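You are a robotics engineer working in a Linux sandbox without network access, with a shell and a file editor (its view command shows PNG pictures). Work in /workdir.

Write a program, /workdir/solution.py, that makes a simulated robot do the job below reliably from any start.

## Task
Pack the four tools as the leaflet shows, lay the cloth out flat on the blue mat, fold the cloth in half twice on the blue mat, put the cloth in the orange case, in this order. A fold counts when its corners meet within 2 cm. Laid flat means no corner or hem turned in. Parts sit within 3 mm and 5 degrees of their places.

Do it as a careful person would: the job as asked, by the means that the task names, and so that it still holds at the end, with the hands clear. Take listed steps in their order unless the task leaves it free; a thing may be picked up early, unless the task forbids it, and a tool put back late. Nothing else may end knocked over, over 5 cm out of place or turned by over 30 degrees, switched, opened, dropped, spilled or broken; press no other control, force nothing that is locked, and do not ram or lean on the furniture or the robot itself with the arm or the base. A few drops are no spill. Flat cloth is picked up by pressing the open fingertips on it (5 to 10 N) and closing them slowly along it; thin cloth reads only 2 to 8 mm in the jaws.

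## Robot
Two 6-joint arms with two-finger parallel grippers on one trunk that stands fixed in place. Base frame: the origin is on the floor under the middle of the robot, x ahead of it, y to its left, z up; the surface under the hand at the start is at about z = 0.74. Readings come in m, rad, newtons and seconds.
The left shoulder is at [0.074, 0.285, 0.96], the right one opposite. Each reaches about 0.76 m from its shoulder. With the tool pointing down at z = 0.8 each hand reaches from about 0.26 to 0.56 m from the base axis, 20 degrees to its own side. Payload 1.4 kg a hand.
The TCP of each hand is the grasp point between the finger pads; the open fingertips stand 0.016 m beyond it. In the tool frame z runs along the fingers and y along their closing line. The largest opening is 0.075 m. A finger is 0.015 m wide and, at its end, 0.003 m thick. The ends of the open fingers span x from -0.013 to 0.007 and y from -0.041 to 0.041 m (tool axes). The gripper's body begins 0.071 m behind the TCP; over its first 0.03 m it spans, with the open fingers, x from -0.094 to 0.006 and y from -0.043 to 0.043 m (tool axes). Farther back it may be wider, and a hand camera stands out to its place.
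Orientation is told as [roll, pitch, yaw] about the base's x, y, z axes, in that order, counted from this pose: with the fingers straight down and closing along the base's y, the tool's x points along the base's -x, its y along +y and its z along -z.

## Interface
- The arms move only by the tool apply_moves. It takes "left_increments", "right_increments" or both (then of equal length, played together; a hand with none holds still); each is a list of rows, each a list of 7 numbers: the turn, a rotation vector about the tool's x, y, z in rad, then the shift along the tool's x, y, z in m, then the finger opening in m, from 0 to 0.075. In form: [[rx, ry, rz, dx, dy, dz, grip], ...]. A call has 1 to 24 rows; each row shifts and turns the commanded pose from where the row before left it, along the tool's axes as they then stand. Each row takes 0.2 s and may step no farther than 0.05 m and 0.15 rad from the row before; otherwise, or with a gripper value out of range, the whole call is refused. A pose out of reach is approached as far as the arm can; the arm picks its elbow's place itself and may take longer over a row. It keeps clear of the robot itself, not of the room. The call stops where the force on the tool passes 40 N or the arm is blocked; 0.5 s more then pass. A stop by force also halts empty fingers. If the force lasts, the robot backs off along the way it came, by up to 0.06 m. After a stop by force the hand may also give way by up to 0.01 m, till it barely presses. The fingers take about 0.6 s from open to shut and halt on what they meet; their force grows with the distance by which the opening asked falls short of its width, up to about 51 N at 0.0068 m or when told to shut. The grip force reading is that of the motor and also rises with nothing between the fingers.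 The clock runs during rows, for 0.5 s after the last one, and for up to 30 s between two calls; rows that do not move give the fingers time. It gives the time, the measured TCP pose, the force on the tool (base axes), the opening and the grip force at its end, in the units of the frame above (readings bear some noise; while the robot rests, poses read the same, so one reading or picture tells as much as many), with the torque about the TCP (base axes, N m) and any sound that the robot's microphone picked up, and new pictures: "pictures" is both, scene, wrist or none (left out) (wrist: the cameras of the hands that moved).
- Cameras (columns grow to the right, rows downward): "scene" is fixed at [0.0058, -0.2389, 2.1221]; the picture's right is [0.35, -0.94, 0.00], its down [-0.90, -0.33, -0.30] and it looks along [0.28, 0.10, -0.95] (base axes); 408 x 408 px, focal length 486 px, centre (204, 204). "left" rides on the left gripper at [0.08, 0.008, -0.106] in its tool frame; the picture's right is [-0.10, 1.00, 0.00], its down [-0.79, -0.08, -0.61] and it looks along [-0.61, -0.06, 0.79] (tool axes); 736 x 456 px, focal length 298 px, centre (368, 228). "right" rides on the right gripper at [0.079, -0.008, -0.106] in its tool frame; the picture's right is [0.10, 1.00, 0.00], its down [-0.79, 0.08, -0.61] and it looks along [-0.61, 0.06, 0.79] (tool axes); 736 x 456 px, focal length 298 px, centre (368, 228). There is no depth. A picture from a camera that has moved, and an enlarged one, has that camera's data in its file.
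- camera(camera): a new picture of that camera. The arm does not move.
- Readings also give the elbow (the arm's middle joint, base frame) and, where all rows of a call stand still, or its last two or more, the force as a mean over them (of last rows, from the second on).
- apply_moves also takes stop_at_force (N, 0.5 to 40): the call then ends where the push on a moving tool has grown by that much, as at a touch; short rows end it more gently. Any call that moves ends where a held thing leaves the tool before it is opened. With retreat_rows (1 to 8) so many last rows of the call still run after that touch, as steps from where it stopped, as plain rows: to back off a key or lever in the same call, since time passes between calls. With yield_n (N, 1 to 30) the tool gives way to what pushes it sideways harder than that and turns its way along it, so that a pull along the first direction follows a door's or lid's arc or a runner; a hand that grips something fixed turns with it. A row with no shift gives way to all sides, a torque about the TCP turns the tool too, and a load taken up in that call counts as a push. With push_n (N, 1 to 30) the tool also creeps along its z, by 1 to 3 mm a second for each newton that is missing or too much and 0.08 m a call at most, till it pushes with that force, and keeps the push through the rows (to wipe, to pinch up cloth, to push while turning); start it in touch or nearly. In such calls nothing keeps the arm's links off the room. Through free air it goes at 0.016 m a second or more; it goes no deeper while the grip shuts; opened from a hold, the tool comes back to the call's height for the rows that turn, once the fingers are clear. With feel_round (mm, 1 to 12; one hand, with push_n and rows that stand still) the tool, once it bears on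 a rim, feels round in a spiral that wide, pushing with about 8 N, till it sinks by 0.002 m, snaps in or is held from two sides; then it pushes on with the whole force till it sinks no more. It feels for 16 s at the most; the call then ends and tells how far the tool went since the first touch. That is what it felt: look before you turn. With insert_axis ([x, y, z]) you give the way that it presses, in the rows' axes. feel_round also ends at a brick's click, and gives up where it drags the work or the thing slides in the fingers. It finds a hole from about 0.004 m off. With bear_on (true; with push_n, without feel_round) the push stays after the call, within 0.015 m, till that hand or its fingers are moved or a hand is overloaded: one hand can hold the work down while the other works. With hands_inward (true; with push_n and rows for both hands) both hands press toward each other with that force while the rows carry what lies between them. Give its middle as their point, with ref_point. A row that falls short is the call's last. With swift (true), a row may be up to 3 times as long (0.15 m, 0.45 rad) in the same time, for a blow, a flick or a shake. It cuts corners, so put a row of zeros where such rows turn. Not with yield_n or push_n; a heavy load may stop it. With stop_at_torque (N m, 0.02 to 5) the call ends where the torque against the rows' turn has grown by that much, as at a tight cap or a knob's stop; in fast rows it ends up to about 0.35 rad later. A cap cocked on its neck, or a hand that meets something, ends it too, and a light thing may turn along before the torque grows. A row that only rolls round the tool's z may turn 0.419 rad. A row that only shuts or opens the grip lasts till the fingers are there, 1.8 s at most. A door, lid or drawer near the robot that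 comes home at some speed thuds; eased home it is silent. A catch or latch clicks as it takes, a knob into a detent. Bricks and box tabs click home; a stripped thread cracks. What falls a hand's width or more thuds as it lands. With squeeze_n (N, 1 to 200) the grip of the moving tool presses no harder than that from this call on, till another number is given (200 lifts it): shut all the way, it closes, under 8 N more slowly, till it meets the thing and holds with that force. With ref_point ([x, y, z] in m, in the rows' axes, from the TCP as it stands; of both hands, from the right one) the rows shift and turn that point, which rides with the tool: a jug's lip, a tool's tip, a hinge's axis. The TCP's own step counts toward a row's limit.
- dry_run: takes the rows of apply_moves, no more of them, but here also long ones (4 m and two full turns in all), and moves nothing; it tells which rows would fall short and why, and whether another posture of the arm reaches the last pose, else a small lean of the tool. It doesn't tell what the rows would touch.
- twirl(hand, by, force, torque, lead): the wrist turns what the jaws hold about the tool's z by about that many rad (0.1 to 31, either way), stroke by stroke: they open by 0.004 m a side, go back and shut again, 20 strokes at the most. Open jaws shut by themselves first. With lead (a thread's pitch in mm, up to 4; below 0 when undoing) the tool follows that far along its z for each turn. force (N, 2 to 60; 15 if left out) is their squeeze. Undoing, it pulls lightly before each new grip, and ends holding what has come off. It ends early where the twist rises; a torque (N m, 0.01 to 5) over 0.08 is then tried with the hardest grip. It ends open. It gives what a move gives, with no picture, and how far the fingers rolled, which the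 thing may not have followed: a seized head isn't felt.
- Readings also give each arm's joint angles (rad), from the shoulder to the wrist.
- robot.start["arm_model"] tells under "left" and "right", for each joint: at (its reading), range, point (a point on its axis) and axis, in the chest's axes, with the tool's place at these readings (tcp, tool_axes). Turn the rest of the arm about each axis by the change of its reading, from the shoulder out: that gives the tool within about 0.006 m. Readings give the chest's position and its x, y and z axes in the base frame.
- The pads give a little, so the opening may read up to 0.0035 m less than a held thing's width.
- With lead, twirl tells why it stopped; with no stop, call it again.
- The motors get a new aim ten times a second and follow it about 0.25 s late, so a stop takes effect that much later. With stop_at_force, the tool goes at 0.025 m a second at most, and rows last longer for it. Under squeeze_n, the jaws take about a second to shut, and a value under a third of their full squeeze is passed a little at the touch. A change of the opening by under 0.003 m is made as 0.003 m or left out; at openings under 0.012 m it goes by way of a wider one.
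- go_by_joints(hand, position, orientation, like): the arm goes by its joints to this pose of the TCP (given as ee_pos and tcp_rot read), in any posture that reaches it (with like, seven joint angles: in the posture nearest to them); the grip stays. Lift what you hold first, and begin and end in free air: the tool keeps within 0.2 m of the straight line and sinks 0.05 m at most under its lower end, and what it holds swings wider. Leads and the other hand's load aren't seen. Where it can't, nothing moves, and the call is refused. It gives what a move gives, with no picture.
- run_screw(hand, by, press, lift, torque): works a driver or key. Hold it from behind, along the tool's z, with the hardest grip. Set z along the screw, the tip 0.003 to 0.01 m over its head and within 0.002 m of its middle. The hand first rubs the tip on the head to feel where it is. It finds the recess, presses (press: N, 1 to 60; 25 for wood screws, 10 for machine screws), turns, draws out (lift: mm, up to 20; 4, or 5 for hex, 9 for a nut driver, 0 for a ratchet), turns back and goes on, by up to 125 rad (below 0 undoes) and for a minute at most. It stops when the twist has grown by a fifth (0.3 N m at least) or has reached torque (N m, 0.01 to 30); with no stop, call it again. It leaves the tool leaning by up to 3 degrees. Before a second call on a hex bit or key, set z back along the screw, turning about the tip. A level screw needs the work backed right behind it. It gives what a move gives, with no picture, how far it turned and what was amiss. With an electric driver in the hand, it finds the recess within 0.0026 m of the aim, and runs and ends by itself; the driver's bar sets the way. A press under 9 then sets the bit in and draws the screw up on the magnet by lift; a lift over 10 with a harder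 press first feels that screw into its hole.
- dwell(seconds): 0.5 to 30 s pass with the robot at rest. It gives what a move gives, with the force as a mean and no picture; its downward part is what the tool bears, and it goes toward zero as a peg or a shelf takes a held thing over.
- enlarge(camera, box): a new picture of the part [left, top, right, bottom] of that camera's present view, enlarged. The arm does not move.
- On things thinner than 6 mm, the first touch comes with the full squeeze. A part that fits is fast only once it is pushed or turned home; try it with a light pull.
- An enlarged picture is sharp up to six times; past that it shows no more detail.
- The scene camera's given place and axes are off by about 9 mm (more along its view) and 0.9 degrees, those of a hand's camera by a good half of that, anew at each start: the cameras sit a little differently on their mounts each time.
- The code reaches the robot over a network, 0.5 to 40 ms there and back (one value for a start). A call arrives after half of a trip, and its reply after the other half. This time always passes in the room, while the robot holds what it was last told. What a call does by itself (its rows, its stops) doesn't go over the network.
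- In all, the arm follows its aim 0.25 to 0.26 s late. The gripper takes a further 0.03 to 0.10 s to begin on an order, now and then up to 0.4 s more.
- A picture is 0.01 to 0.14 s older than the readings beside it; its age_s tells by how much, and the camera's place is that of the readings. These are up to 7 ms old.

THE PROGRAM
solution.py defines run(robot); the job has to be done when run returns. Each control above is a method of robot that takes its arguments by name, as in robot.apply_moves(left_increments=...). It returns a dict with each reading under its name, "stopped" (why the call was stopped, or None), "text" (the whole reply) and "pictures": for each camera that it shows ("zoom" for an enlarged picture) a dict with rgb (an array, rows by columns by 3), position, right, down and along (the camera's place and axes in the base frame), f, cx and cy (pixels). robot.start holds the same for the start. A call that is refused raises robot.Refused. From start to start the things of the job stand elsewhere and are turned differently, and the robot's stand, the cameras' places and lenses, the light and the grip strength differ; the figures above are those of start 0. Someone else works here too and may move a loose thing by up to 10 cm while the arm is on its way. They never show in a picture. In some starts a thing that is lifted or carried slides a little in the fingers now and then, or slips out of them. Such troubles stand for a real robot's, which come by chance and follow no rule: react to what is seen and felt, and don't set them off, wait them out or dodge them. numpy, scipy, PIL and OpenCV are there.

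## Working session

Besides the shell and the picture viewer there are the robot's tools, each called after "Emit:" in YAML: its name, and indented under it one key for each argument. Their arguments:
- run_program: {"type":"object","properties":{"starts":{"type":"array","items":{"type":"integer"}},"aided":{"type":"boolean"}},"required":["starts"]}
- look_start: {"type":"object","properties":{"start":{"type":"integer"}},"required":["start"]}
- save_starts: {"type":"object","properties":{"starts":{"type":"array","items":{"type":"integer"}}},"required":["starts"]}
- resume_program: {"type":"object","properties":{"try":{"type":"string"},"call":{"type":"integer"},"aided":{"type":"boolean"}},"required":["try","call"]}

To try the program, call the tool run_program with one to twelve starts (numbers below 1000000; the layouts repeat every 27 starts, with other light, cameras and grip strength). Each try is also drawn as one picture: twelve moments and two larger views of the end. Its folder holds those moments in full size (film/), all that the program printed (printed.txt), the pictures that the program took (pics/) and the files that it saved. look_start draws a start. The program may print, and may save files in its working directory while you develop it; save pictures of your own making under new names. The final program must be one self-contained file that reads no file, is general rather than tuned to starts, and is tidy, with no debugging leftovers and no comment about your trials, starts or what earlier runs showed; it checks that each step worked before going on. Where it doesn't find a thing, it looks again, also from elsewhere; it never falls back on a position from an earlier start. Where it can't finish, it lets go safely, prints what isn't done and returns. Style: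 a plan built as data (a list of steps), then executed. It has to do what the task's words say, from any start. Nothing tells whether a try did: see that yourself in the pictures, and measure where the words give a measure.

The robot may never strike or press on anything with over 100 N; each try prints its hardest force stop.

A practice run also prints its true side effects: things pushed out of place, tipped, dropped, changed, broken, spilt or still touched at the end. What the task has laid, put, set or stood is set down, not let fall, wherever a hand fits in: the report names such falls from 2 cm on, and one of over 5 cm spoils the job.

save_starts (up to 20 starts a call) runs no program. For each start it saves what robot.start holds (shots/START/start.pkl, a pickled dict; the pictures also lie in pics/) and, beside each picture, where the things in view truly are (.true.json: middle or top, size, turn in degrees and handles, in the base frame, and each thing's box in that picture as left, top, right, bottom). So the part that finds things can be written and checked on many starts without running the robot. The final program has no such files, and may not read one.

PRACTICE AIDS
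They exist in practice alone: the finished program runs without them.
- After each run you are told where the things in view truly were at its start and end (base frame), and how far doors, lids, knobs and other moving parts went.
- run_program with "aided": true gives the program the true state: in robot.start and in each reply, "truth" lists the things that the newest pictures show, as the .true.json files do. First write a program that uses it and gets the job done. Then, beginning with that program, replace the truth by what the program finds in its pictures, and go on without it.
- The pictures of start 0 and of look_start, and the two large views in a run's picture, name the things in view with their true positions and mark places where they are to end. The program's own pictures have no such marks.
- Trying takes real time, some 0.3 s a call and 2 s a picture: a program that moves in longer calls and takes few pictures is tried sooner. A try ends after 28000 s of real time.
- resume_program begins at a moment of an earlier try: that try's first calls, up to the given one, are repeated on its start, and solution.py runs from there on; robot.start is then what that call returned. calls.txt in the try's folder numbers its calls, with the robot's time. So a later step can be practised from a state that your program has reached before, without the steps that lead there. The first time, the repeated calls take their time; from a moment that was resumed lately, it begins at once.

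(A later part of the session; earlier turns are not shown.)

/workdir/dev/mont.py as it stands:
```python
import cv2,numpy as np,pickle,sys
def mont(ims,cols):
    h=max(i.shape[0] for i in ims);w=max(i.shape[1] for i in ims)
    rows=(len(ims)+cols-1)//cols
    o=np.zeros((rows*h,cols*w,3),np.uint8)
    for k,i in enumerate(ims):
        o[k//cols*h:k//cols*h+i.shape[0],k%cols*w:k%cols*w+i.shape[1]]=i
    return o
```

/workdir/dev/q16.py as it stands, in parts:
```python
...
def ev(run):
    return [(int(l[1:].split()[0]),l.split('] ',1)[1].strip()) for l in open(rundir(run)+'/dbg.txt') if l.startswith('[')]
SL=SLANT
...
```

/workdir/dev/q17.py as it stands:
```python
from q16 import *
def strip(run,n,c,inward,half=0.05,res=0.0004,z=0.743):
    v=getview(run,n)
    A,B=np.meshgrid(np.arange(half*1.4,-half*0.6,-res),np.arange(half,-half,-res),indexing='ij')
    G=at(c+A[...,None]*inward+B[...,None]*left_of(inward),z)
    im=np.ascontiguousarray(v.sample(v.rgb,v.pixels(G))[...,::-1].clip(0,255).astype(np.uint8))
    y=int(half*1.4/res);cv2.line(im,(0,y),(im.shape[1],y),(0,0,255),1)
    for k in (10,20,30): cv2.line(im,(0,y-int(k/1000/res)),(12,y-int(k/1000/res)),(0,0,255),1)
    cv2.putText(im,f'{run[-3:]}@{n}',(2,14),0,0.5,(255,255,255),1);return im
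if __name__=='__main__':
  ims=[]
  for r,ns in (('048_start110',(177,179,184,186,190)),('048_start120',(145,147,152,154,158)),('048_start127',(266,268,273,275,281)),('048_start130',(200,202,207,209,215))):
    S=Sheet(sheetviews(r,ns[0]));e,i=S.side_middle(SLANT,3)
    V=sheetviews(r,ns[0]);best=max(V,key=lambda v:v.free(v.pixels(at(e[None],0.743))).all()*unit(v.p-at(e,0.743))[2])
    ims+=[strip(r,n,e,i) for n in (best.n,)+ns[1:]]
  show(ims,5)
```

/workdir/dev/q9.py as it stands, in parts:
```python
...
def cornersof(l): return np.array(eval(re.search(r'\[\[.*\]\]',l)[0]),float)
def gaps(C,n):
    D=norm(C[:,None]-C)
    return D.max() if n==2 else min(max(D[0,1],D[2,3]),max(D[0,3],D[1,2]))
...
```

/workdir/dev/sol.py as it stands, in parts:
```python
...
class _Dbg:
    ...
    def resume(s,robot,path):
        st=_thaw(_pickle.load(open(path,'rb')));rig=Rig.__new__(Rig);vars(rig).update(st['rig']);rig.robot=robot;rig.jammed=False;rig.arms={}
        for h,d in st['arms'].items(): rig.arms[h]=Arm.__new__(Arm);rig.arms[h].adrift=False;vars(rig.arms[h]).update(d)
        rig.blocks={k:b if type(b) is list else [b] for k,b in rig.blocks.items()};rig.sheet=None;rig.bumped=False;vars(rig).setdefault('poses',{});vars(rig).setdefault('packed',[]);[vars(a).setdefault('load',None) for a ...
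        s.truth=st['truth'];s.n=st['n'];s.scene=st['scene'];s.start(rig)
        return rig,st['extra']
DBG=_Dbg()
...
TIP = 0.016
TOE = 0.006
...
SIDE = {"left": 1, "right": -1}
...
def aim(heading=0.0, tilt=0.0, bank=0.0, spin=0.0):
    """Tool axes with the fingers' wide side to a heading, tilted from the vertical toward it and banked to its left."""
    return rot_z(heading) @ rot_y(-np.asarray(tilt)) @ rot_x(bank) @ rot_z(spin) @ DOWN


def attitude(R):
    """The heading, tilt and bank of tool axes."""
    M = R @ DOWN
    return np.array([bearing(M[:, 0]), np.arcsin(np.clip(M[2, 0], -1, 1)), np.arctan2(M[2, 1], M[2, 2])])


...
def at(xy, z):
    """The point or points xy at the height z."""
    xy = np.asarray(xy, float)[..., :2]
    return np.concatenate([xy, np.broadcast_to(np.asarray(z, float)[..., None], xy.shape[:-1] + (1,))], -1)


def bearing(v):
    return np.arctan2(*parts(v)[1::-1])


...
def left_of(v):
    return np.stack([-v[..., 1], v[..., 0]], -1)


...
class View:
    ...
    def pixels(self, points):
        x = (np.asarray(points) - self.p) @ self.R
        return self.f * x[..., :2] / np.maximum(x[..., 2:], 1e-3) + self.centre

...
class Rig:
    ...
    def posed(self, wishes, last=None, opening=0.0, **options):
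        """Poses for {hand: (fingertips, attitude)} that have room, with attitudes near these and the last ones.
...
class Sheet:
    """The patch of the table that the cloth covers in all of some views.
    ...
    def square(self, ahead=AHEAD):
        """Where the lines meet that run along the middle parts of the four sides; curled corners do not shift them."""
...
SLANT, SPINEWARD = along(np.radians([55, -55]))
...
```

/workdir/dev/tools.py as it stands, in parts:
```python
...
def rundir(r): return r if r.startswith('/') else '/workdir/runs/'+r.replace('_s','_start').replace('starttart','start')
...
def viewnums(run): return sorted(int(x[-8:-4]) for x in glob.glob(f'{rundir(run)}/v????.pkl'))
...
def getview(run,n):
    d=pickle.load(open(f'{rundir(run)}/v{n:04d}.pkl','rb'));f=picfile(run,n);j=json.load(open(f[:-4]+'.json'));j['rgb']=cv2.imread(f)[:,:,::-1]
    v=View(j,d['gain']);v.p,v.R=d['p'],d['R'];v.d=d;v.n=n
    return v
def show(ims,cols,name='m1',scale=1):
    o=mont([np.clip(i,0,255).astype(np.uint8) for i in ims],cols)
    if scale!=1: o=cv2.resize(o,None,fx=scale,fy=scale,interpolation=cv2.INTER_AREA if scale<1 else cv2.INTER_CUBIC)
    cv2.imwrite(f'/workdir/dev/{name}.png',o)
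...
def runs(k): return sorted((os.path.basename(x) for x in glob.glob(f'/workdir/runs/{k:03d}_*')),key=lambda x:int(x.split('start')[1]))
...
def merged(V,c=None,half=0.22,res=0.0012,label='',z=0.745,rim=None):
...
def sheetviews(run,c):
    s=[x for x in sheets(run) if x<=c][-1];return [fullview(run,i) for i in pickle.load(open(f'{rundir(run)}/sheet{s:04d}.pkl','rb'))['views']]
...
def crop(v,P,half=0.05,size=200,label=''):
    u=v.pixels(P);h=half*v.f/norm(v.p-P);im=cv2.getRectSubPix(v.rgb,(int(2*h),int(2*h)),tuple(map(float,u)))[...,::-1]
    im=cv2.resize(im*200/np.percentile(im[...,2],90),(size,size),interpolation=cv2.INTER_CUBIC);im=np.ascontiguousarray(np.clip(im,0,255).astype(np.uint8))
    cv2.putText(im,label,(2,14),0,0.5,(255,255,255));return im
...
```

```bash
cd /workdir/dev; cat > q19.py <<'E'
from q16 import *
def fold2(r):
    E=ev(r)
    for i,(n,l) in enumerate(E):
        if not l.startswith('cloth flat'): continue
        F=cornersof(l);far=F[:,0]>F[:,0].mean();left=F[:,1]>F[:,1].mean();idx=lambda f,s:int(np.flatnonzero((far==f)&(left==s))[0])
        order=[idx(True,False),idx(False,False),idx(False,True),idx(True,True)] # bottom..top
        k=next((k for k in range(i,len(E)) if E[k][1].startswith(('cloth once','cloth failed'))),None)
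        if k is None or 'failed' in E[k][1]: continue
        j=next((j for j in range(k+1,len(E)) if E[j][1].startswith(('cloth stowed','cloth failed','cloth flat'))),len(E)-1)
        o=''
        for _,x in E[k+1:j+1]:
            if x.startswith('shut'): o+=' '+re.findall(r"\((0\.\d+)",x)[0][1:]
            if x.startswith('beneath'): o+=' b'+x.split()[1]
            if x.startswith(('cloth hung','cloth laid','cloth twice')):
                C=cornersof(x)[order];d=C-C.mean(0)
                o+='\n      '+x[6:10]+' out %s left %s z %s gap %d'%((-d[:,:2]@SPINEWARD).round().astype(int),(d[:,:2]@left_of(SPINEWARD)).round().astype(int),(C[:,2]-743).astype(int),gaps(C,2))
            if x.startswith('sides') and 'twic' in o and 'sides' not in o: o+=' '+x.split('] 0.')[0]+'] '+x.split('] ')[3][:6]
        print(r[:3],r[-3:],o)
if __name__=='__main__':
  for k in sys.argv[1:]:
    for r in runs(int(k)): fold2(r)
E
python q19.py 48 | cut -c1-200
cat > q20.py <<'E'
from q19 import *
ims=[]
for s,c in ((110,209),(111,159),(114,159),(121,228),(125,158),(129,239)):
    r='048_start%d'%s;V=sheetviews(r,c);S=Sheet(V);P=at(S.square(SPINEWARD)[0],0.745)
    ims.append(cv2.resize(merged(V,S.middle,0.13,0.0008,label=str(s),rim=S.rim),(330,330)))
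    ns=[n for n in viewnums(r) if n>c][:2]
    ims+=[crop(getview(r,n),P,0.06,330,f'{s}@{n}') for n in ns]
    ims.append(ims[-1]*0) if len(ns)<2 else 0
show([ims[k] for k in range(len(ims))],6,scale=0.85)
E
python q20.py
```

```text
048 110  .0082 b0.26 .0055
      hung out [-15 -17  19  13] left [  3   0   8 -11] z [45 43 43 40] gap 37
      laid out [ 0 -1  1  0] left [ 4  3  0 -7] z [0 0 1 0] gap 11
      twic out [ 1 -1  0  1] left [ 4  3  0 -7] z [0 0 1 0] gap 10 sides [135 161 145 153] [ 1  0  9 -4] [3 6 6 9] 0.244 
048 111  .0059 b0.49 .0048
      hung out [ -5 -10  12   2] left [-3  4  0  0] z [40 45 42 41] gap 22
      laid out [-2 -6  5  3] left [-3 -4  4  4] z [3 1 4 2] gap 13
      twic out [-2 -6  5  3] left [-3 -4  4  3] z [2 0 5 2] gap 14 sides [141 145 142 153] [-4  8 -2 -2] [ 8 14  4  4] 0.242 
048 114  .0058 b0.22 .0026
      hung out [ -8 -14   8  14] left [-15  -7   2  20] z [37 40 41 58] gap 46
      laid out [  5   1   9 -15] left [-15 -12   6  22] z [ 6  0  8 10] gap 42
      twic out [  5   1   8 -15] left [-15 -12   6  21] z [ 6  0  7 11] gap 41 sides [135 154 142 159] [-2  2  4 -3] [4 7 3 9] 0.246 
048 117  .0031 b0.42 .0027 b0.77 .0065
      hung out [-19 -19  44  -7] left [  7  15  12 -34] z [37 43 58 53] gap 68
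      laid out [ -2   6   6 -11] left [ 11  28  12 -50] z [ 0  0 14  0] gap 79
      twic out [ -1   6   6 -11] left [ 12  30   7 -49] z [ 0  0 14  0] gap 80 sides [119 137 160 149] [-1  6 -3  1] [ 6  7 32  9] 0.249 
048 120  .0019 b1.0 .0081 b1.0 .0063 b0.8 .0081
      hung out [-45  14  32  -2] left [ 88 -61 -42  15] z [ 0 97 26  0] gap 187
      laid out [ -6 -45  24  27] left [ 88 -63 -55  31] z [ 0  0  0 13] gap 156
      twic out [ -6 -45  24  27] left [ 88 -63 -55  31] z [ 0  1  0 12] gap 156 sides [166 163 124 200] [-5  3 -1 -1] [12 18  5 20] 0.313 
048 121  .0045 b0.29 .0045
      hung out [-12 -18  18  13] left [-4  5  5 -7] z [37 33 41 41] gap 36
      laid out [-2  0  5 -4] left [ -2   7   6 -11] z [ 3  0 17  7] gap 21
      twic out [-2  0  5 -3] left [ -2   7   6 -11] z [ 3  0 17  6] gap 21 sides [135 150 152 148] [-3  6 -3 -4] [ 5  3 11  7] 0.243 
048 125  .0035 b0.18 .0046
      hung out [-5 -9  8  6] left [-10  10   3  -2] z [38 40 41 33] gap 21
      laid out [-5 -6  5  6] left [-8 18 -9 -1] z [ 0 -1  0  0] gap 29
      twic out [-5 -6  5  6] left [-8 18 -9 -1] z [ 0 -1  0  0] gap 29 sides [143 151 144 143] [-3  0 -3 -2] [5 6 7 4] 0.243 
048 127  .007 b1.0 .0066 b0.81 .0
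048 129  .006 b0.04 .007
      hung out [-10 -11  14   8] left [-5  5  2 -2] z [39 43 44 39] gap 25
      laid out [ 1 -3  2  1] left [-1  4  0 -2] z [1 0 4 3] gap 7
      twic out [ 1 -4  1  1] left [-2  4  0 -2] z [1 0 4 3] gap 7 sides [137 162 150 149] [-2  3  7 -2] [3 4 4 5] 0.241 
048 130  .0069 b1.0 .0018 b1.0 .0102 b0.82 .0096
      hung out [-8  7  7 -7] left [128 -74 -57   3] z [-2 65 53  0] gap 213
      laid out [  4 -30 -12  37] left [145 -78 -78  11] z [21  0  0  1] gap 227
      twic out [  4 -31 -13  39] left [147 -80 -79  11] z [20  0  0  2] gap 230 sides [153 166 142 232] [-4 -3 -2  3] [ 6  8 13 42] 0.358 
```

View /workdir/dev/m1.png

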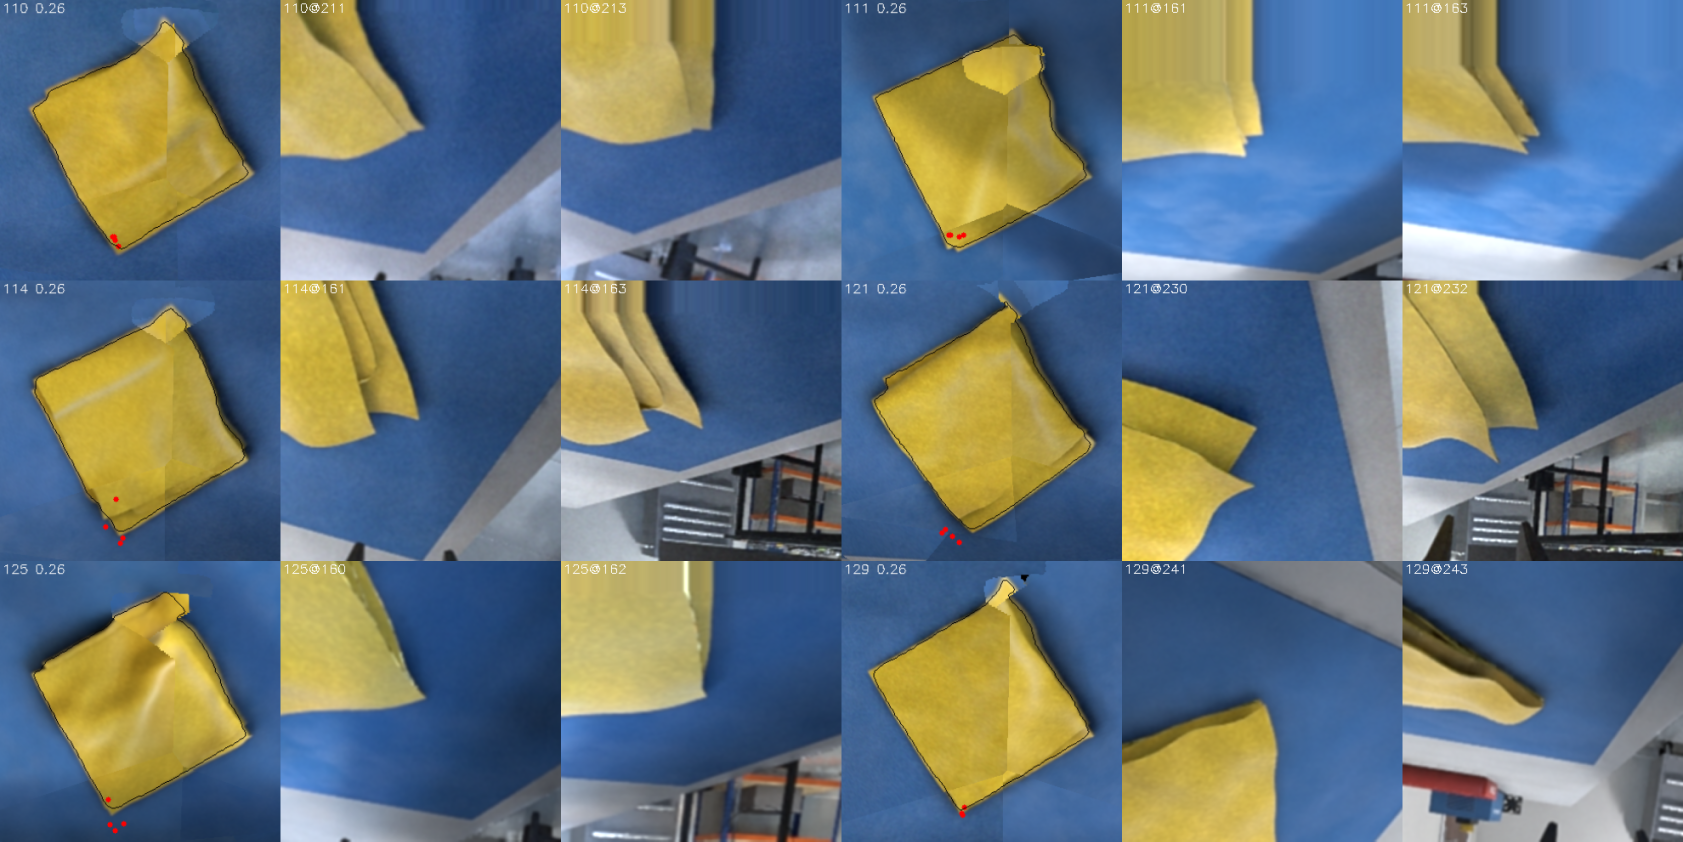

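```bash
cd /workdir/dev; cat > q21.py <<'E'
from q16 import *
def stages(r):
    E=ev(r)
    for i,(n,l) in enumerate(E):
        if not l.startswith('cloth flat'): continue
        F=cornersof(l);far=F[:,0]>F[:,0].mean();left=F[:,1]>F[:,1].mean();idx=lambda f,s:int(np.flatnonzero((far==f)&(left==s))[0])
        k=next((k for k in range(i,len(E)) if E[k][1].startswith(('cloth once','cloth failed'))),None)
        if k is None or 'failed' in E[k][1]: continue
        j=next((j for j in range(k+1,len(E)) if E[j][1].startswith(('cloth twice','cloth failed','cloth flat'))),len(E)-1)
        o='';ax=SL
        for _,x in E[k:j+1]:
            if x.startswith('cloth'):
                C=cornersof(x);t=x.split()[1]
                if t=='hung': ax=left_of(SPINEWARD)
                o+=' '+t[:4]+str([int((C[idx(False,s)]-C[idx(True,s)])[:2]@ax) for s in (False,True)]).replace(' ','')
        print(r[:3],r[-3:],o)
if __name__=='__main__':
  for k in sys.argv[1:]:
    for r in runs(int(k)):
        try: stages(r)
        except Exception as e: pass
E
python q21.py 48; ls /workdir/runs | cut -c1-3 | uniq -c | tr '\n' ' '; grep -l "cloth twice" /workdir/runs/*/dbg.txt | cut -d/ -f4 | tr '\n' ' '
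```

```text
048 110  once[-5,-1] bare[-3,0] edge[0,1] pinc[1,4] hung[-2,18] laid[-1,6] twic[-1,6]
048 111  once[-2,-5] bare[-2,-4] edge[1,-7] pinc[3,-1] hung[6,0] laid[0,0] twic[0,1]
048 114  once[0,-22] bare[0,-23] edge[3,-22] pinc[5,-18] hung[7,-18] laid[2,-16] twic[2,-15]
048 117  once[-2,13] bare[-2,12] edge[-1,15] bare[-1,16] edge[-2,19] pinc[2,20] hung[8,45] laid[16,62] twic[17,56]
048 120  once[-9,-3] bare[-9,-6] edge[-30,-29] bare[-29,-26] edge[-45,-27] bare[-44,-27] edge[-50,-27] pinc[-65,-25] hung[-149,-56] laid[-150,-86] twic[-150,-86]
048 121  once[0,-2] bare[1,-2] edge[2,-1] pinc[4,1] hung[8,12] laid[8,17] twic[8,16]
048 125  once[8,-5] bare[10,-4] edge[8,-3] pinc[12,0] hung[20,4] laid[26,-7] twic[26,-7]
048 127  once[-8,-23] bare[-3,-24] edge[-23,-28] bare[-22,-30] edge[-34,-28] pinc[-35,-29] fail[60,16]
048 129  once[1,-2] bare[2,0] edge[2,2] pinc[3,3] hung[10,4] laid[5,1] twic[5,1]
048 130  once[-15,-4] bare[-15,-1] edge[-27,-10] bare[-28,-7] edge[-46,-22] bare[-49,-23] edge[-76,-31] pinc[-88,-35] hung[-202,-59] laid[-223,-89] twic[-227,-90]
      1 002       1 004       1 005       3 006       1 007       3 008       2 009       6 010       6 011       6 012       1 013       1 014       1 015       1 016       1 017       1 018       1 019       1 020      12 021       1 022       1 023       1 024      12 025      12 026       1 027       1 028       1 029       1 030       1 031       1 032       1 033       1 034       1 035       1 036       1 037       1 038       1 039       1 040       1 041       1 042       4 043       1 044       4 045      12 046      12 047      12 048 025_start0 029_start11 048_start110 048_start111 048_start114 048_start117 048_start120 048_start121 048_start125 048_start129 048_start130 
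```

```bash
cd /workdir/dev; ls -lt --time-style=+%d_%H:%M e*.py | awk '{print $6,$5,$7}' | head -24 | tr '\n' ';'; echo; ls -ld --time-style=+%d_%H:%M /workdir/runs/0{27,28,29,30,31,32,33,34,35,36,37,38,39}* | awk '{print $6,$7}' | sed 's#/workdir/runs/##' | tr '\n' ';'; echo; for f in e15.py e16.py e17.py e18.py; do echo "## $f"; head -c 1500 $f; done
```

```text
28_04:59 1612 e24.py;28_03:48 380 e23.py;28_03:23 2943 e22.py;28_02:50 614 e18.py;28_02:31 1517 e21.py;28_02:03 1234 e20.py;28_01:55 918 e19.py;28_01:05 2025 e17.py;28_00:17 917 e16.py;28_00:15 332 ed.py;27_23:26 805 e15.py;27_23:09 764 e14.py;27_22:07 3063 e13.py;27_21:29 962 e12.py;27_21:17 649 e11.py;27_20:32 2759 e10.py;27_20:17 3168 e9.py;27_20:17 1550 e8.py;27_20:15 4372 e7.py;27_19:57 5118 e6.py;27_19:46 4287 e5.py;27_19:21 1617 e4.py;27_19:21 1829 e4b.py;27_19:14 1680 e3b.py;
28_01:28 027_start11;28_01:46 028_start25;28_01:53 029_start11;28_02:00 030_start11;28_02:04 031_start11;28_02:08 032_start11;28_02:23 033_start11;28_02:26 034_start25;28_02:30 035_start25;28_02:34 036_start25;28_02:43 037_start11;28_02:58 038_start11;28_03:06 039_start25;
## e15.py
def run(robot):
    rig=Rig(robot)
    if not cached(rig,robot): calibrate0(rig,robot)
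    else: park0(rig,'left');park0(rig,'right')
    blocks(rig)
    sheet=spread_cloth(rig);DBG.log('FLAT');DBG.cloth('flat')
    sheet=fold_once(rig,sheet);DBG.cloth('once');DBG.checkpoint()
    sheet=fold_again(rig,sheet);DBG.cloth('twice');DBG.checkpoint()
    stow_cloth(rig,sheet,np.array(DBG.truth['service case']['centre'][:2])-[0.037,0])
    rig.survey('right',patch_of_table(np.array(DBG.truth['service case']['centre'][:2])-[0.037,0],0.1,0.1),(0.2,0.3),upright=2)
    a=rig.arms['left'];rig.park('left');p0=a.reading[0]
    for d in(1,-1):
        r=rig.robot.apply_moves(left_increments=[[0,0,0,*map(float,a.command[1].T@[0,0,0.04*d]),0.0]]*3,pictures='none');a.read(r);DBG.log('short test',a.reading[0]-p0)
## e16.py
def run(robot):
    rig=Rig(robot)
    if not cached(rig,robot): calibrate0(rig,robot)
    else: park0(rig,'left');park0(rig,'right')
    blocks(rig)
    global watch_mat
    w0=watch_mat
    def watch_mat(rig):
        if DBG.t>LIMIT: raise RuntimeError('time')
        return w0(rig)
    sheet=find_cloth(rig)
    for k in range(4):
        sheet=spread_cloth(rig,sheet);DBG.log('FLAT');DBG.cloth('flat')
        try:
            sheet=fold_once(rig,sheet);DBG.cloth('once');DBG.checkpoint()
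            sheet=fold_again(rig,sheet);DBG.cloth('twice');DBG.checkpoint()
            break
        except Trouble as e:
            DBG.log('TROUBLE',e,where(e));DBG.cloth('failed');put_cloth_down(rig);sheet=watch_mat(rig)
    else: return
    mid=np.array(DBG.truth['service case']['centre'][:2])-[0.037,0]
    stow_cloth(rig,sheet,mid)
    rig.survey('right',patch_of_table(mid,0.1,0.1),(0.2,0.3),upright=2)
LIMIT=430
## e17.py
def sides_now(rig):
    C=np.array(DBG.truth['cloth']['own_corners'])[:,:2];o=np.argsort(C[:,1]);r={}
    for h,j in(('right',o[:2]),('left',o[2:])): r[h]=C[j[np.argsort(C[j,0])]]
    return r
def trial(rig,off,w,F,rows,inset=0.018,pic=True):
    S=sides_now(rig);poses={}
    for h,(a,b) in S.items():
        e=unit(b-a);m=(a+b)/2+off*e-SIDE[h]*left_of(e)*inset
        hd=bearing(-SIDE[h]*left_of(e));t=0.0
        poses[h]=Pinch(h,m,e).pose(m,hd,t)
    rig.travel({h:(p+0.03*UP,R,w) for h,(p,R) in poses.items()})
    press_down(rig,poses,F,True)
    t0={h:(rig.arms[h].tip[:2]-S[h].mean(0))@unit(S[h][1]-S[h][0]) for h in SIDE};stops=[]
    for k in range(3):
        n=max(1,int(np.ceil(rows*rig.arms['left'].grip/w)))
        if rig.follow({h:[(*rig.arms[h].command,g) for g in np.linspace(rig.arms[h].grip,0,n+1)[1:]] for h in SIDE},rest=1): break
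        stops.append([round(rig.arms[h].opening*1000) for h in SIDE])
        rig.trace([{h:(*rig.arms[h].pressing(p,R,F),None) for h,(p,R) in poses.items()}],rows=1)
    w1={h:rig.arms[h].opening for h in SIDE}
    rig.shift(SIDE,0.02*UP,step=0.02,rest=1)
    T=sides_now(rig);out=[]
    for h in SIDE:
        t=rig.arms[h].tip[:2];e=unit(S[h][1]-S[h][0]);dn,df=(t-T[h][0])@e,(T[h][1]-t)@e
        out.append(f'{h[0]} len {norm(S[h][1]-S[h][0])*1000:.0f} at {t0[h]*1000:+.0f} w {w1[h]*1000:.1f}>{rig.arms[h].opening*1000:.1f} crest {(dn-df)*500:+.0f} took {(norm(S[h][1]-S[h][0])-dn-df)*1000:.0f}')
    print(f'off {off*1000:+.0f} w{w*1000:.0## e18.py
def corners(t):
    c=np.array(DBG.truth['cloth']['own_corners']);print(t,(c*1000).round().astype(int).tolist(),DBG.truth['cloth']['lies_open'])
def run(robot):
    rig,ex=find_state(robot)
    sheet=watch_mat(rig)
    if sheet.area>0.7*CLOTH**2: sheet=fold_once(rig,sheet);corners('once');sheet.sides(SLANT);DBG.checkpoint()
    if sheet.area>0.4*CLOTH**2: sheet=fold_again(rig,sheet);corners('twice');sheet.sides(SPINEWARD);DBG.checkpoint()
    m=np.array(DBG.truth['service case']['centre'][:2])-[0.037,0]
    stow_cloth(rig,sheet,m);watch_patch(rig,'right',patch_of_table(m,0.1,0.1)).sides();corners('stowed')
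```

```bash
cd /workdir/dev; for f in e19.py e20.py e21.py; do echo "## $f"; cat $f; done; for r in 030 031 032 033; do echo "# $r"; head -c 900 /workdir/runs/${r}_*/printed.txt; done
```

```text
## e19.py
def one(rig,h,m,hd,w,F,tilt=0.0,rows=1,lift=0.04,tag=''):
    poses={h:Pinch(h,m,AHEAD).pose(np.array(m),hd,tilt)};p,R=poses[h];a=rig.arms[h]
    rig.travel({h:(p+0.03*UP,R,w)})
    press_down(rig,poses,F,True);f=a.force.round(1);t=a.tip
    rig.look(h,learn=False)
    ok=rig.follow({h:[(*a.command,g) for g in np.linspace(w,0,rows+1)[1:]]},rest=2);w1=a.opening
    rig.shift([h],lift*UP,step=0.02,rest=1);rig.look(h,learn=False)
    print(tag,h,'F',F,f,'tip',(t*1000).round(),ok,w1,a.opening,(np.array(DBG.truth['cloth']['own_corners'])*1000).round().astype(int).tolist())
def down(rig,h):
    rig.shift([h],(MAT_Z+0.006-rig.arms[h].tip[2])*UP,step=0.02);rig.set_grip(h,0.04,rest=1);rig.shift([h],0.06*UP)
def run(robot):
    rig,ex=find_state(robot)
    rig.park('left')
    one(rig,'right',[0.312,-0.025],0,0.066,20);down(rig,'right');rig.park('right')
    one(rig,'left',[0.316,0.18],0,0.066,28);down(rig,'left')
## e20.py
def corners(): return (np.array(DBG.truth['cloth']['own_corners'])*1000).round().astype(int).tolist()
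def edge_x(view,y):
    xs=np.arange(0.27,0.34,0.0005);pts=at(np.c_[xs,np.full_like(xs,y)],MAT_Z+0.002)
    c=view.sample(is_cloth(view.rgb),view.pixels(pts))>0.5
    return xs[c.argmax()]
def run(robot):
    rig,ex=find_state(robot);h='right';a=rig.arms[h];y=0.075;w=0.066;tilt=0.4
    rig.park('left')
    P=lambda x:Pinch(h,None,AHEAD).pose(np.array([x+0.007,y]),0,tilt)
    p,R=P(0.32);rig.travel({h:(p+0.03*UP,R,w)},rest=1)
    e=edge_x(rig.look(h,learn=False),y);print('edge',e,corners())
    p,R=P(e+0.016);press_down(rig,{h:(p,R)},5,True);t0=a.tip
    rig.trace([{h:(*a.pressing(p+[0.014,0,0],R,5,[3,0]),None)}],step=0.007,rest=1);print('stroke',((a.tip-t0)*1000).round(1))
    rig.look(h,learn=False)
    rig.shift([h],0.015*UP,step=0.02,rest=1);e2=edge_x(rig.look(h,learn=False),y);print('edge',e2,corners())
    p,R=P(e2+0.006);press_down(rig,{h:(p,R)},8.5,True);print('pressed',((a.pose[0]-p)*1000).round(1));rig.look(h,learn=False)
    ok=rig.follow({h:[(*a.command,0.0)]},rest=2);w1=a.opening;rig.look(h,learn=False)
    rig.shift([h],0.04*UP,step=0.02,rest=1);rig.look(h,learn=False);print(ok,w1,a.opening,corners())
## e21.py
def run(robot):
    rig,ex=find_state(robot)
    sheet=watch_mat(rig)
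    near_right, far_right, far_left, near_left = sheet.quad()
    middles = {"right": (near_right + far_right) / 2, "left": (near_left + far_left) / 2}
    across = unit(middles["left"] - middles["right"]);W={'left':0.066,'right':0.044};F=20
    poses=plan_pinches(rig,sheet,[Pinch(hand, middles[hand] - 0.014 * SIDE[hand] * across, left_of(across), -2 * SIDE[hand] * across,play=0.1, leeway=0.0) for hand in SIDE],0.066)[0]
    rig.travel({h:(p+0.035*UP,R,W[h]) for h,(p,R) in poses.items()})
    def pics():
        for h in SIDE: rig.look(h,window=(248,125,488,274))
    press_down(rig,poses,F,True);pics()
    print([np.degrees(attitude(a.pose[1])).round(1).tolist() for a in rig.arms.values()],[a.force.round(1).tolist() for a in rig.arms.values()])
    for g in (0.85,0.7,0.55,0.42,0.28,0.0):
        ok=rig.follow({h:[(*rig.arms[h].command,g*W[h])] for h in SIDE})
        if not ok:
            rig.trace([{h:(*rig.arms[h].pressing(p,R,F),g*W[h]) for h,(p,R) in poses.items()}],rows=1)
        pics();print(g,ok,[round(rig.arms[h].opening,4) for h in SIDE],(np.array(DBG.truth['cloth']['own_corners'])[:,0]*1000).round().astype(int).tolist(),[(rig.arms[h].tip*1000).round().tolist() for h in SIDE])
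    rig.shift(SIDE,0.025*UP,step=0.02,rest=1);pics();print([a.opening for a in rig.arms.values()],(np.array(DBG.truth['cloth']['own_corners'])[:,0]*1000).round().astype(int).tolist(),[(rig.arms[h].tip*1000).round().tolist() for h in SIDE])
# 030
r/runs/029_start11/state0132.pkl
 right F 20 [-0.1 -2.2 17.9] tip [311. -27. 741.] True 0.0027 0.0025 [[311, 230, 753], [290, 193, 754], [287, -39, 769], [300, -78, 743]]
 left F 28 [-0.3  1.7 25. ] tip [313. 182. 741.] True 0.0042 0.0023 [[308, 194, 762], [290, 184, 798], [281, -52, 744], [298, -73, 743]]
# 031
r/runs/029_start11/state0132.pkl
edge 0.29300000000000004 [[309, 232, 750], [306, 223, 755], [299, -81, 751], [299, -78, 743]]
stroke [15.9  0.1 -4.7]
edge 0.29550000000000004 [[309, 232, 750], [309, 221, 755], [296, -69, 748], [299, -78, 743]]
pressed [ 5.9  0.6 14.9]
True 0.0 0.0 [[309, 232, 750], [309, 222, 755], [299, -71, 754], [299, -78, 743]]
# 032
r/runs/026_start11/state0110.pkl
once [[227, 100, 747], [228, 97, 756], [476, -83, 753], [478, -83, 743]] 0.51
twice [[291, -36, 750], [300, -30, 756], [297, -16, 743], [291, -19, 744]] 0.27
# 033
r/runs/026_start11/state0110.pkl
once [[228, 95, 748], [231, 99, 758], [478, -82, 753], [486, -78, 743]] 0.51
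twice [[282, -16, 747], [283, 12, 753], [305, 11, 742], [296, 23, 743]] 0.25
end [[353, -78, 743], [318, -149, 772], [343, -144, 745], [421, -79, 763]] 0.24
```

```bash
cd /workdir/dev; cat > q22.py <<'E'
from q17 import *
ims=[]
for r in runs(48):
    E=ev(r);k=[i for i,(n,l) in enumerate(E) if l.startswith('cloth bared')]
    if not k: continue
    n0=E[k[0]][0];ns=[n for n in viewnums(r) if n0<n<=n0+6]
    for n in (ns[0],ns[1]):
        v=getview(r,n);p,R=v.d['pose'];u=v.pixels((p+R@[TOE,0,TIP])[None])[0].astype(int)
        im=v.rgb[u[1]-12:u[1]+30,u[0]-70:u[0]+70][...,::-1];im=im*200/np.percentile(im[...,2],80)
        im=np.ascontiguousarray(cv2.resize(im,None,fx=3,fy=4,interpolation=cv2.INTER_CUBIC).clip(0,255).astype(np.uint8));cv2.putText(im,f'{r[-3:]}@{n}',(2,14),0,0.5,(255,255,255),1);ims.append(im)
show(ims,4)
E
python q22.py
```

```text
(no output)
```

View /workdir/dev/m1.png

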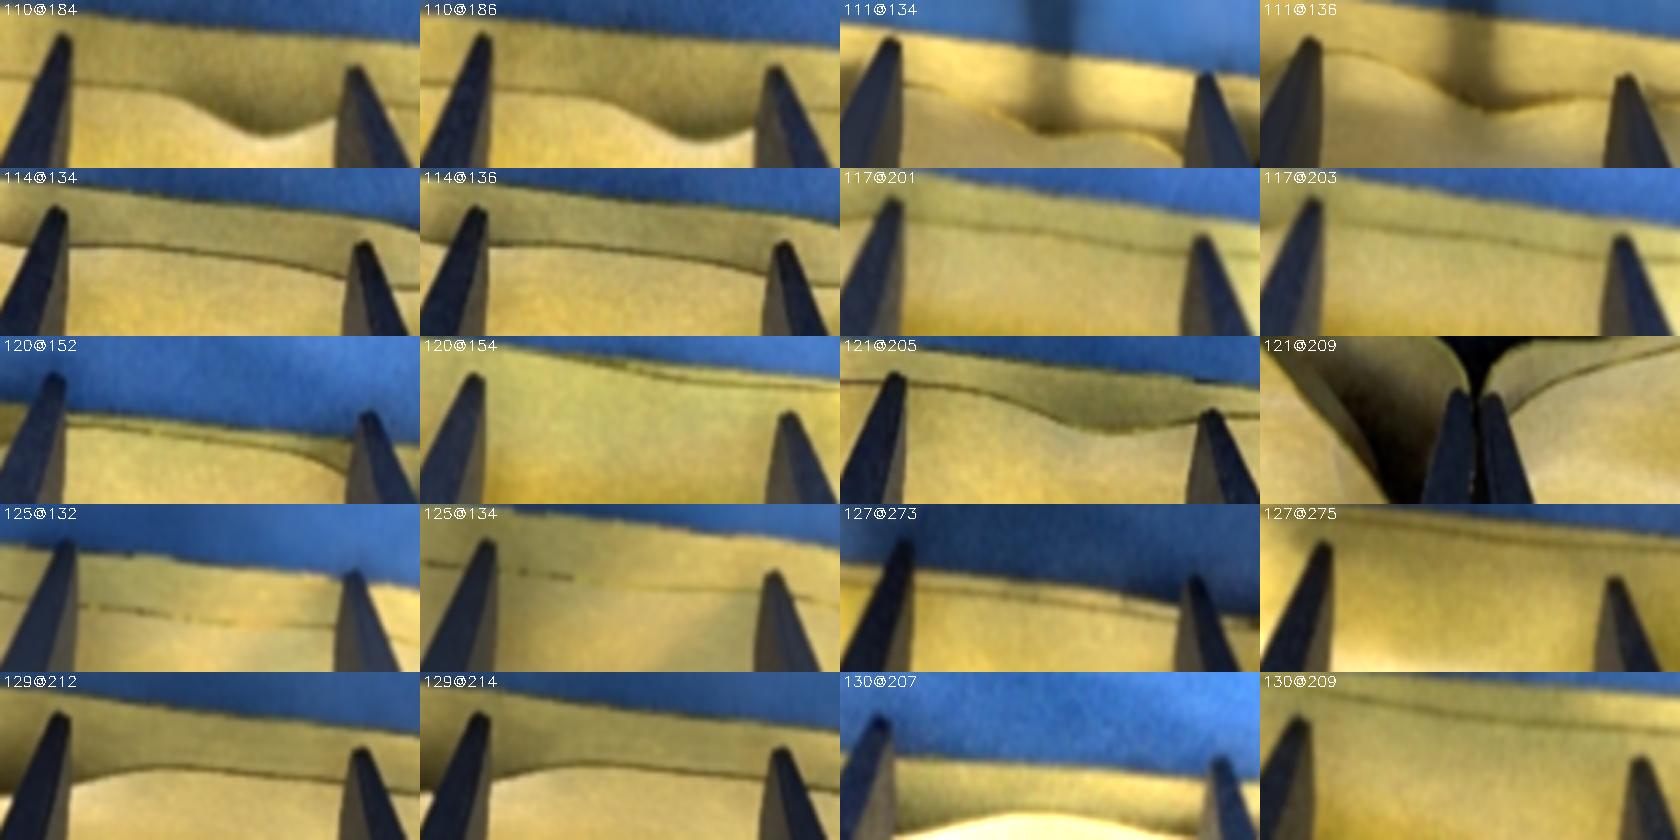

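```bash
cd /workdir/dev; cat src/10_geometry.py | sed -n 60,190p
```

```text
    """The heading, tilt and bank of tool axes."""
    M = R @ DOWN
    return np.array([bearing(M[:, 0]), np.arcsin(np.clip(M[2, 0], -1, 1)), np.arctan2(M[2, 1], M[2, 2])])


def turned(R, v):
    return (R @ np.asarray(v)[..., None])[..., 0]


def parts(v):
    """The components of a vector or of many vectors, one by one."""
    return np.moveaxis(np.asarray(v, float), -1, 0)


def norm(v):
    return np.linalg.norm(v, axis=-1)


def unit(v):
    v = np.asarray(v, float)
    return v / (norm(v)[..., None] + 1e-12)


def at(xy, z):
    """The point or points xy at the height z."""
    xy = np.asarray(xy, float)[..., :2]
    return np.concatenate([xy, np.broadcast_to(np.asarray(z, float)[..., None], xy.shape[:-1] + (1,))], -1)


def bearing(v):
    return np.arctan2(*parts(v)[1::-1])


def along(angle):
    return np.stack([np.cos(angle), np.sin(angle)], -1)


def left_of(v):
    return np.stack([-v[..., 1], v[..., 0]], -1)


def wrap(angle, period=2 * np.pi):
    return (angle + period / 2) % period - period / 2


def place(pose, points):
    """Points of a thing that stands at pose = (x, y, yaw), in the base frame."""
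    points = np.asarray(points, float)
    n = points.shape[-1]
    return points @ rot_z(pose[2])[:n, :n].T + np.array([pose[0], pose[1], 0.0])[:n]


def rectangle(half):
    return np.array([[-1, -1], [1, -1], [1, 1], [-1, 1]]) * np.asarray(half)


def minimise(cost, seeds, spread, rounds=5, count=100):
    """Search at random around the best so far; cost rates many candidates at once. Gives the best one."""
    draw = np.random.default_rng(0).standard_normal
    tried = np.array(seeds, float)
    for shrink in np.geomspace(1, 0.12, rounds):
        best = tried[np.argsort(cost(tried))[:4]]
        around = best[np.arange(count) % len(best)]
        tried = np.concatenate([best, around + shrink * np.asarray(spread) * draw(around.shape)])
    return tried[np.argmin(cost(tried))]


# -------------------------------------------------------------- kinematics

JOINT_LOW = np.array([-2.583, -1.536, 0.035, -1.536, 0.035, -2.059])
JOINT_HIGH = np.array([3.019, 2.059, 3.054, 1.536, 3.107, 2.059])
UPPER_ARM, FOREARM, WRIST = 0.264, np.array([0.245, 0.0, 0.06]), 0.074
WRIST_TO_TCP = np.array([0.044, 0.0, 0.1663])


def shoulder(hand):
    return np.array([0.06, 0.3 * SIDE[hand], 0.96])


def forward(hand, q):
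    """TCP position, tool axes, and a point on and the direction of each joint's axis, of one posture or many."""
    s, q = SIDE[hand], parts(q)
    R = rot_z(-s * q[0])
    points, axes = [np.broadcast_to(shoulder(hand), R.shape[:-1])], [-s * R[..., 2]]
    for link, turn in (([0.02, 0, 0], q[1]), ([0, 0, UPPER_ARM], q[2] - np.pi / 2), (FOREARM, q[3] - np.pi / 2)):
        points.append(points[-1] + R @ link)
        axes.append(R[..., 1])
        R = R @ rot_y(turn)
    points += [points[-1] - WRIST * R[..., 2]] * 2
    axes.append(s * R[..., 0])
    R = R @ rot_x(s * (q[4] - np.pi / 2))
    axes.append(s * R[..., 2])
    R = R @ rot_z(s * q[5]) @ DOWN
    return points[-1] + R @ WRIST_TO_TCP, R, np.stack(points, -2), np.stack(axes, -2)


def inverse(hand, p, R):
    """Elbow-up joint angles for one tool pose or many; one that is too far gets an overstretched elbow."""
    s = SIDE[hand]
    w = p - R @ WRIST_TO_TCP - shoulder(hand)
    heading = bearing(w)
    M = rot_z(-heading) @ R @ DOWN
    pitch = np.arctan2(M[..., 0, 2], M[..., 2, 2])
    x = norm(w[..., :2]) - 0.02 + WRIST * np.sin(pitch)
    z = w[..., 2] + WRIST * np.cos(pitch)
    fore = norm(FOREARM)
    wanted = (x * x + z * z - UPPER_ARM ** 2 - fore ** 2) / (2 * UPPER_ARM * fore)
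    c = np.clip(wanted, -1, 1)
    bend = np.arccos(c)
    lift = np.arctan2(x, z) - np.arctan2(fore * np.sin(bend), UPPER_ARM + fore * c)
    elbow = bend + np.arctan2(FOREARM[2], FOREARM[0]) + c - wanted
    return np.stack([-s * heading, lift, elbow, pitch + np.pi - lift - elbow,
                     np.pi / 2 - s * np.arcsin(np.clip(M[..., 1, 2], -1, 1)),
                     s * np.arctan2(M[..., 1, 0], M[..., 1, 1])], -1)


def joint_room(q):
    """How far a posture is from the nearest joint limit and from the stretched elbow."""
    return np.minimum(np.minimum(q - JOINT_LOW, JOINT_HIGH - q).min(-1), (q[..., 2] - 0.40) / 2)


def gravity_torque(hand, q):
    p, R, points, axes = forward(hand, q)
    base, upper, elbow, fore, wrist, _ = np.moveaxis(points, -2, 0)
    centres = np.stack([base, (upper + elbow) / 2, (elbow + fore) / 2, wrist, wrist + 0.03 * R[..., 2],
                        p + R @ [-0.035, 0, -0.1]], -2)
    borne = np.triu(np.ones((6, 6))) * -9.81 * np.array([0, 1.2, 1.0, 0.45, 0.4, 0.7])
    lever = borne @ centres - points * borne.sum(1)[:, None]
    return lever[..., 1] * axes[..., 0] - lever[..., 0] * axes[..., 1]
```

```bash
cd /workdir/dev; cat > t9.py <<'E'
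from tools import *
import sol
class R: pass
def load(run,c):
    r=R();r.start={};r.Refused=Exception;os.chdir('/tmp');rig,ex=DBG.resume(r,f'{rundir(run)}/state{c:04d}.pkl');os.chdir('/workdir/dev');return rig
if __name__=='__main__':
  for run,c in (('048_start111',106),('048_start120',126),('048_start127',245),('048_start117',173),('048_start130',180)):
    rig=load(run,c);y=np.clip(0.02+rig.mat[1]/3,rig.mat[1]-0.03,rig.mat[1]+0.03);o=''
    for xl in (0.19,0.205,0.22,0.235):
        half=left_of(SLANT)*0.14;mid=np.array([xl-half[0],y-0.112*SLANT[1]])
        for z in (0.925,0.89):
            W={h:(at(mid+SIDE[h]*half,z),(bearing(SLANT)-SIDE[h]*np.pi/2,0,0)) for h in SIDE}
            poses,lack=rig.posed(W,{h:(None,aim(*w[1])) for h,w in W.items()})
            o+=f' | {xl} {z}: {lack:.1f} '+str((np.degrees(attitude(poses["left"][1]))-[-35,0,0]).round().astype(int))+str((np.degrees(attitude(poses["right"][1]))-[145,0,0]).round().astype(int))
        o+='\n'
    print(run,rig.mat.round(2));print(o)
E
python t9.py; grep -h -A3 "FLAT" /workdir/runs/048_start1{11,20,27}/dbg.txt | grep plan
```

```text
048_start111 [0.35 0.11 0.01]
 | 0.19 0.925: 0.0 [ -5  -4 -20][-4 -9 -7] | 0.19 0.89: 0.0 [-17  -5 -12][-4 -3 -6]
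 | 0.205 0.925: 0.0 [-7 -4 -7][-5  0 -4] | 0.205 0.89: 0.0 [-7 -4 -7][-5  0 -4]
 | 0.22 0.925: 0.0 [-6 -4  1][-4  4 -4] | 0.22 0.89: 0.0 [-1 -5  0][-3  1  3]
 | 0.235 0.925: 0.0 [0 0 0][-4  0  0] | 0.235 0.89: 0.0 [0 0 0][-4  0  0]

048_start120 [0.35 0.06 0.01]
 | 0.19 0.925: 0.0 [-13 -10  -8][-7  1 -1] | 0.19 0.89: 0.0 [ -8  -7 -17][-9  4  0]
 | 0.205 0.925: 0.0 [-8 -5 -8][-11  -1  -4] | 0.205 0.89: 0.0 [-8 -5 -8][-11  -1  -4]
 | 0.22 0.925: 0.0 [ 3 -5 -3][-10   2  -1] | 0.22 0.89: 0.0 [ 3 -5 -3][-10   2  -1]
 | 0.235 0.925: 0.0 [0 0 0][-7  0  0] | 0.235 0.89: 0.0 [0 0 0][-7  0  0]

048_start127 [ 0.36 -0.09  0.02]
 | 0.19 0.925: 0.0 [-18   7 -18][-20   7   0] | 0.19 0.89: 0.0 [ -4  -2 -26][-21  -2  14]
 | 0.205 0.925: 0.0 [-17  10 -13][-21  -2  -5] | 0.205 0.89: 0.0 [-13   8 -16][-21  -6  -4]
 | 0.22 0.925: 0.0 [ -4   7 -14][-25   5  -4] | 0.22 0.89: 0.0 [ -2   3 -19][-23   0  -8]
 | 0.235 0.925: 0.0 [ 2  7 -9][-21  -6   5] | 0.235 0.89: 0.0 [  5   7 -15][-17   3  -2]

048_start117 [0.35 0.12 0.01]
 | 0.19 0.925: 0.0 [-16   0 -15][-1 -2  3] | 0.19 0.89: 0.0 [-12  -6 -13][-10   4 -10]
 | 0.205 0.925: 0.0 [-7 -4 -7][-5  0 -4] | 0.205 0.89: 0.0 [-7 -4 -7][-5  0 -4]
 | 0.22 0.925: 0.0 [-6 -4  1][-4  4 -4] | 0.22 0.89: 0.0 [ 1 -5 -2][-4 -2  4]
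 | 0.235 0.925: 0.0 [0 0 0][-4  0  0] | 0.235 0.89: 0.0 [0 0 0][-4  0  0]

048_start130 [ 0.36 -0.09  0.01]
 | 0.19 0.925: 0.0 [-10   1 -25][-21  -4  -2] | 0.19 0.89: 0.0 [-18   6 -17][-25  -1  -7]
 | 0.205 0.925: 0.0 [-17  10 -13][-21  -2  -5] | 0.205 0.89: 0.0 [ -7   4 -22][-23   1 -14]
 | 0.22 0.925: 0.0 [ -7   8 -12][-16  -4 -11] | 0.22 0.89: 0.0 [-10  10 -10][-30  -7   6]
 | 0.235 0.925: 0.0 [  1   7 -12][-23  -4   1] | 0.235 0.89: 0.0 [  7   6 -13][-21  -6   2]

[106 180s 598r] plan [[88.0, 2.0], [-94.0, -1.0]] 0.03 0.02
[126 226s 758r] plan [[90.0, 0.0], [-91.0, 0.0]] 0.0 -0.0
[245 421s 1133r] plan [[-270.0, 0.0], [-89.0, 0.0]] 0.0 0.0
```

```bash
cd /workdir/dev; sed -n 1,110p src/20_vision.py; grep -n "^TOE\|^TIP\|TOE =\|TIP =" src/*.py; grep -n "window" src/5*.py
```

```text
# ---------------------------------------------------------------- pictures

class View:
    """A picture with the best known pose of its camera."""

    def __init__(self, picture, gain=None):
        rgb = picture["rgb"].astype(np.float32)
        self.gain = white_balance(rgb) if gain is None else gain
        self.rgb = cv2.GaussianBlur(rgb * self.gain, (0, 0), 0.7)
        self.size = np.array(rgb.shape[1::-1])
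        self.f = float(picture["f"])
        self.centre = np.array([picture["cx"], picture["cy"]], float) - 0.5
        self.p = np.array(picture["position"], float)
        self.R = Rotation.from_matrix(np.array([picture[k] for k in ("right", "down", "along")]).T).as_matrix()
        self.blocked, self.masks, self.level = np.zeros(rgb.shape[:2], bool), {}, 0.0

    def behind(self, solids, level=0.0):
        """The same view for a thing that some solids hide, as something does whatever of it lies below a level."""
        view = copy.copy(self)
        view.blocked, view.level = self.blocked | grown(self.shadow(solids), 2), level
        return view

    def mask(self, colour):
        """Where a colour test holds, without specks and small holes."""
        if colour not in self.masks:
            self.masks[colour] = cv2.medianBlur(colour(self.rgb).astype(np.uint8), 3) > 0
        return self.masks[colour]

    def pixels(self, points):
        x = (np.asarray(points) - self.p) @ self.R
        return self.f * x[..., :2] / np.maximum(x[..., 2:], 1e-3) + self.centre

    def sight(self, pixels):
        """Lines of sight in the camera's axes, with a depth of one."""
        return at((np.asarray(pixels, float) - self.centre) / self.f, 1.0)

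    def on_level(self, pixels, z):
        rays = self.sight(pixels) @ self.R.T
        return self.p + rays * ((z - self.p[2]) / np.minimum(rays[..., 2], -1e-3))[..., None]

    def sample(self, image, pixels, outside=0.0):
        where = [pixels[..., 1], pixels[..., 0]]
        if image.ndim == 3:
            return np.stack([self.sample(image[..., k], pixels, outside) for k in range(image.shape[2])], -1)
        return ndimage.map_coordinates(image.view(np.uint8) if image.dtype == bool else image, where,
                                       output=np.float32, order=1, cval=outside)

    def free(self, pixels):
        return self.sample(self.blocked, pixels, 1.0) < 0.01

    def shadow(self, solids):
        """The mask of the pixels that convex solids cover."""
        mask = np.zeros(self.size[::-1], np.uint8)
        for solid in solids:
            depth = (solid - self.p) @ self.R[:, 2] - 0.005
            front, back = np.flatnonzero(depth > 0), np.flatnonzero(depth <= 0)
            cuts = [solid[i] + (solid[j] - solid[i]) * depth[i] / (depth[i] - depth[j]) for i in front for j in back]
            if len(front):
                corners = np.clip(self.pixels(np.vstack([solid[front]] + cuts)), -3e4, 3e4)
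                cv2.fillConvexPoly(mask, cv2.convexHull(np.round(corners).astype(np.int32)), 1)
        return mask > 0

    def shift(self, twist):
        self.p = self.p + twist[:3]
        self.R = exp_rot(twist[3:]) @ self.R


def white_balance(rgb):
    """Channel gains that make the table and the walls a neutral grey."""
    px = rgb[::4, ::4].reshape(-1, 3)
    px = px[(px.min(1) > 60) & (px.max(1) < 245)]
    gain = np.ones(3, np.float32)
    for spread in (0.3, 0.15):
        scaled = px * gain
        grey = px[np.ptp(scaled, axis=1) < spread * scaled.max(1)]
        if len(grey) > 50:
            gain = 1 / np.median(grey / grey.mean(1, keepdims=True), 0)
    return gain.astype(np.float32)


def contrast(a, b):
    return (a - b) / (a + b + 10)


def is_mat(rgb):
    r, g, b = np.moveaxis(rgb, -1, 0)
    return (contrast(b, r) > 0.22) & (contrast(g, r) > 0.09) & (b > 40)


def is_table(rgb):
    return (rgb.min(-1) > 52) & (np.ptp(rgb, axis=-1) < 0.29 * rgb.max(-1))


def is_cloth(rgb):
    r, g, b = np.moveaxis(rgb, -1, 0)
    return (contrast(g, b) > 0.2) & (g > 0.72 * r) & (g < 1.15 * r)


def is_yellowish(rgb):
    r, g, b = np.moveaxis(rgb, -1, 0)
    return (g > 1.5 * b) & (g > 0.6 * r)


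def is_orange(rgb):
    r, g, b = np.moveaxis(rgb, -1, 0)
    return (contrast(r, b) > 0.25) & (g < 0.7 * r) & (g - b > 0.19 * (r - b))


def is_navy(rgb):
    r, g, b = np.moveaxis(rgb, -1, 0)
src/10_geometry.py:17:TIP = 0.016
src/10_geometry.py:18:TOE = 0.006
```

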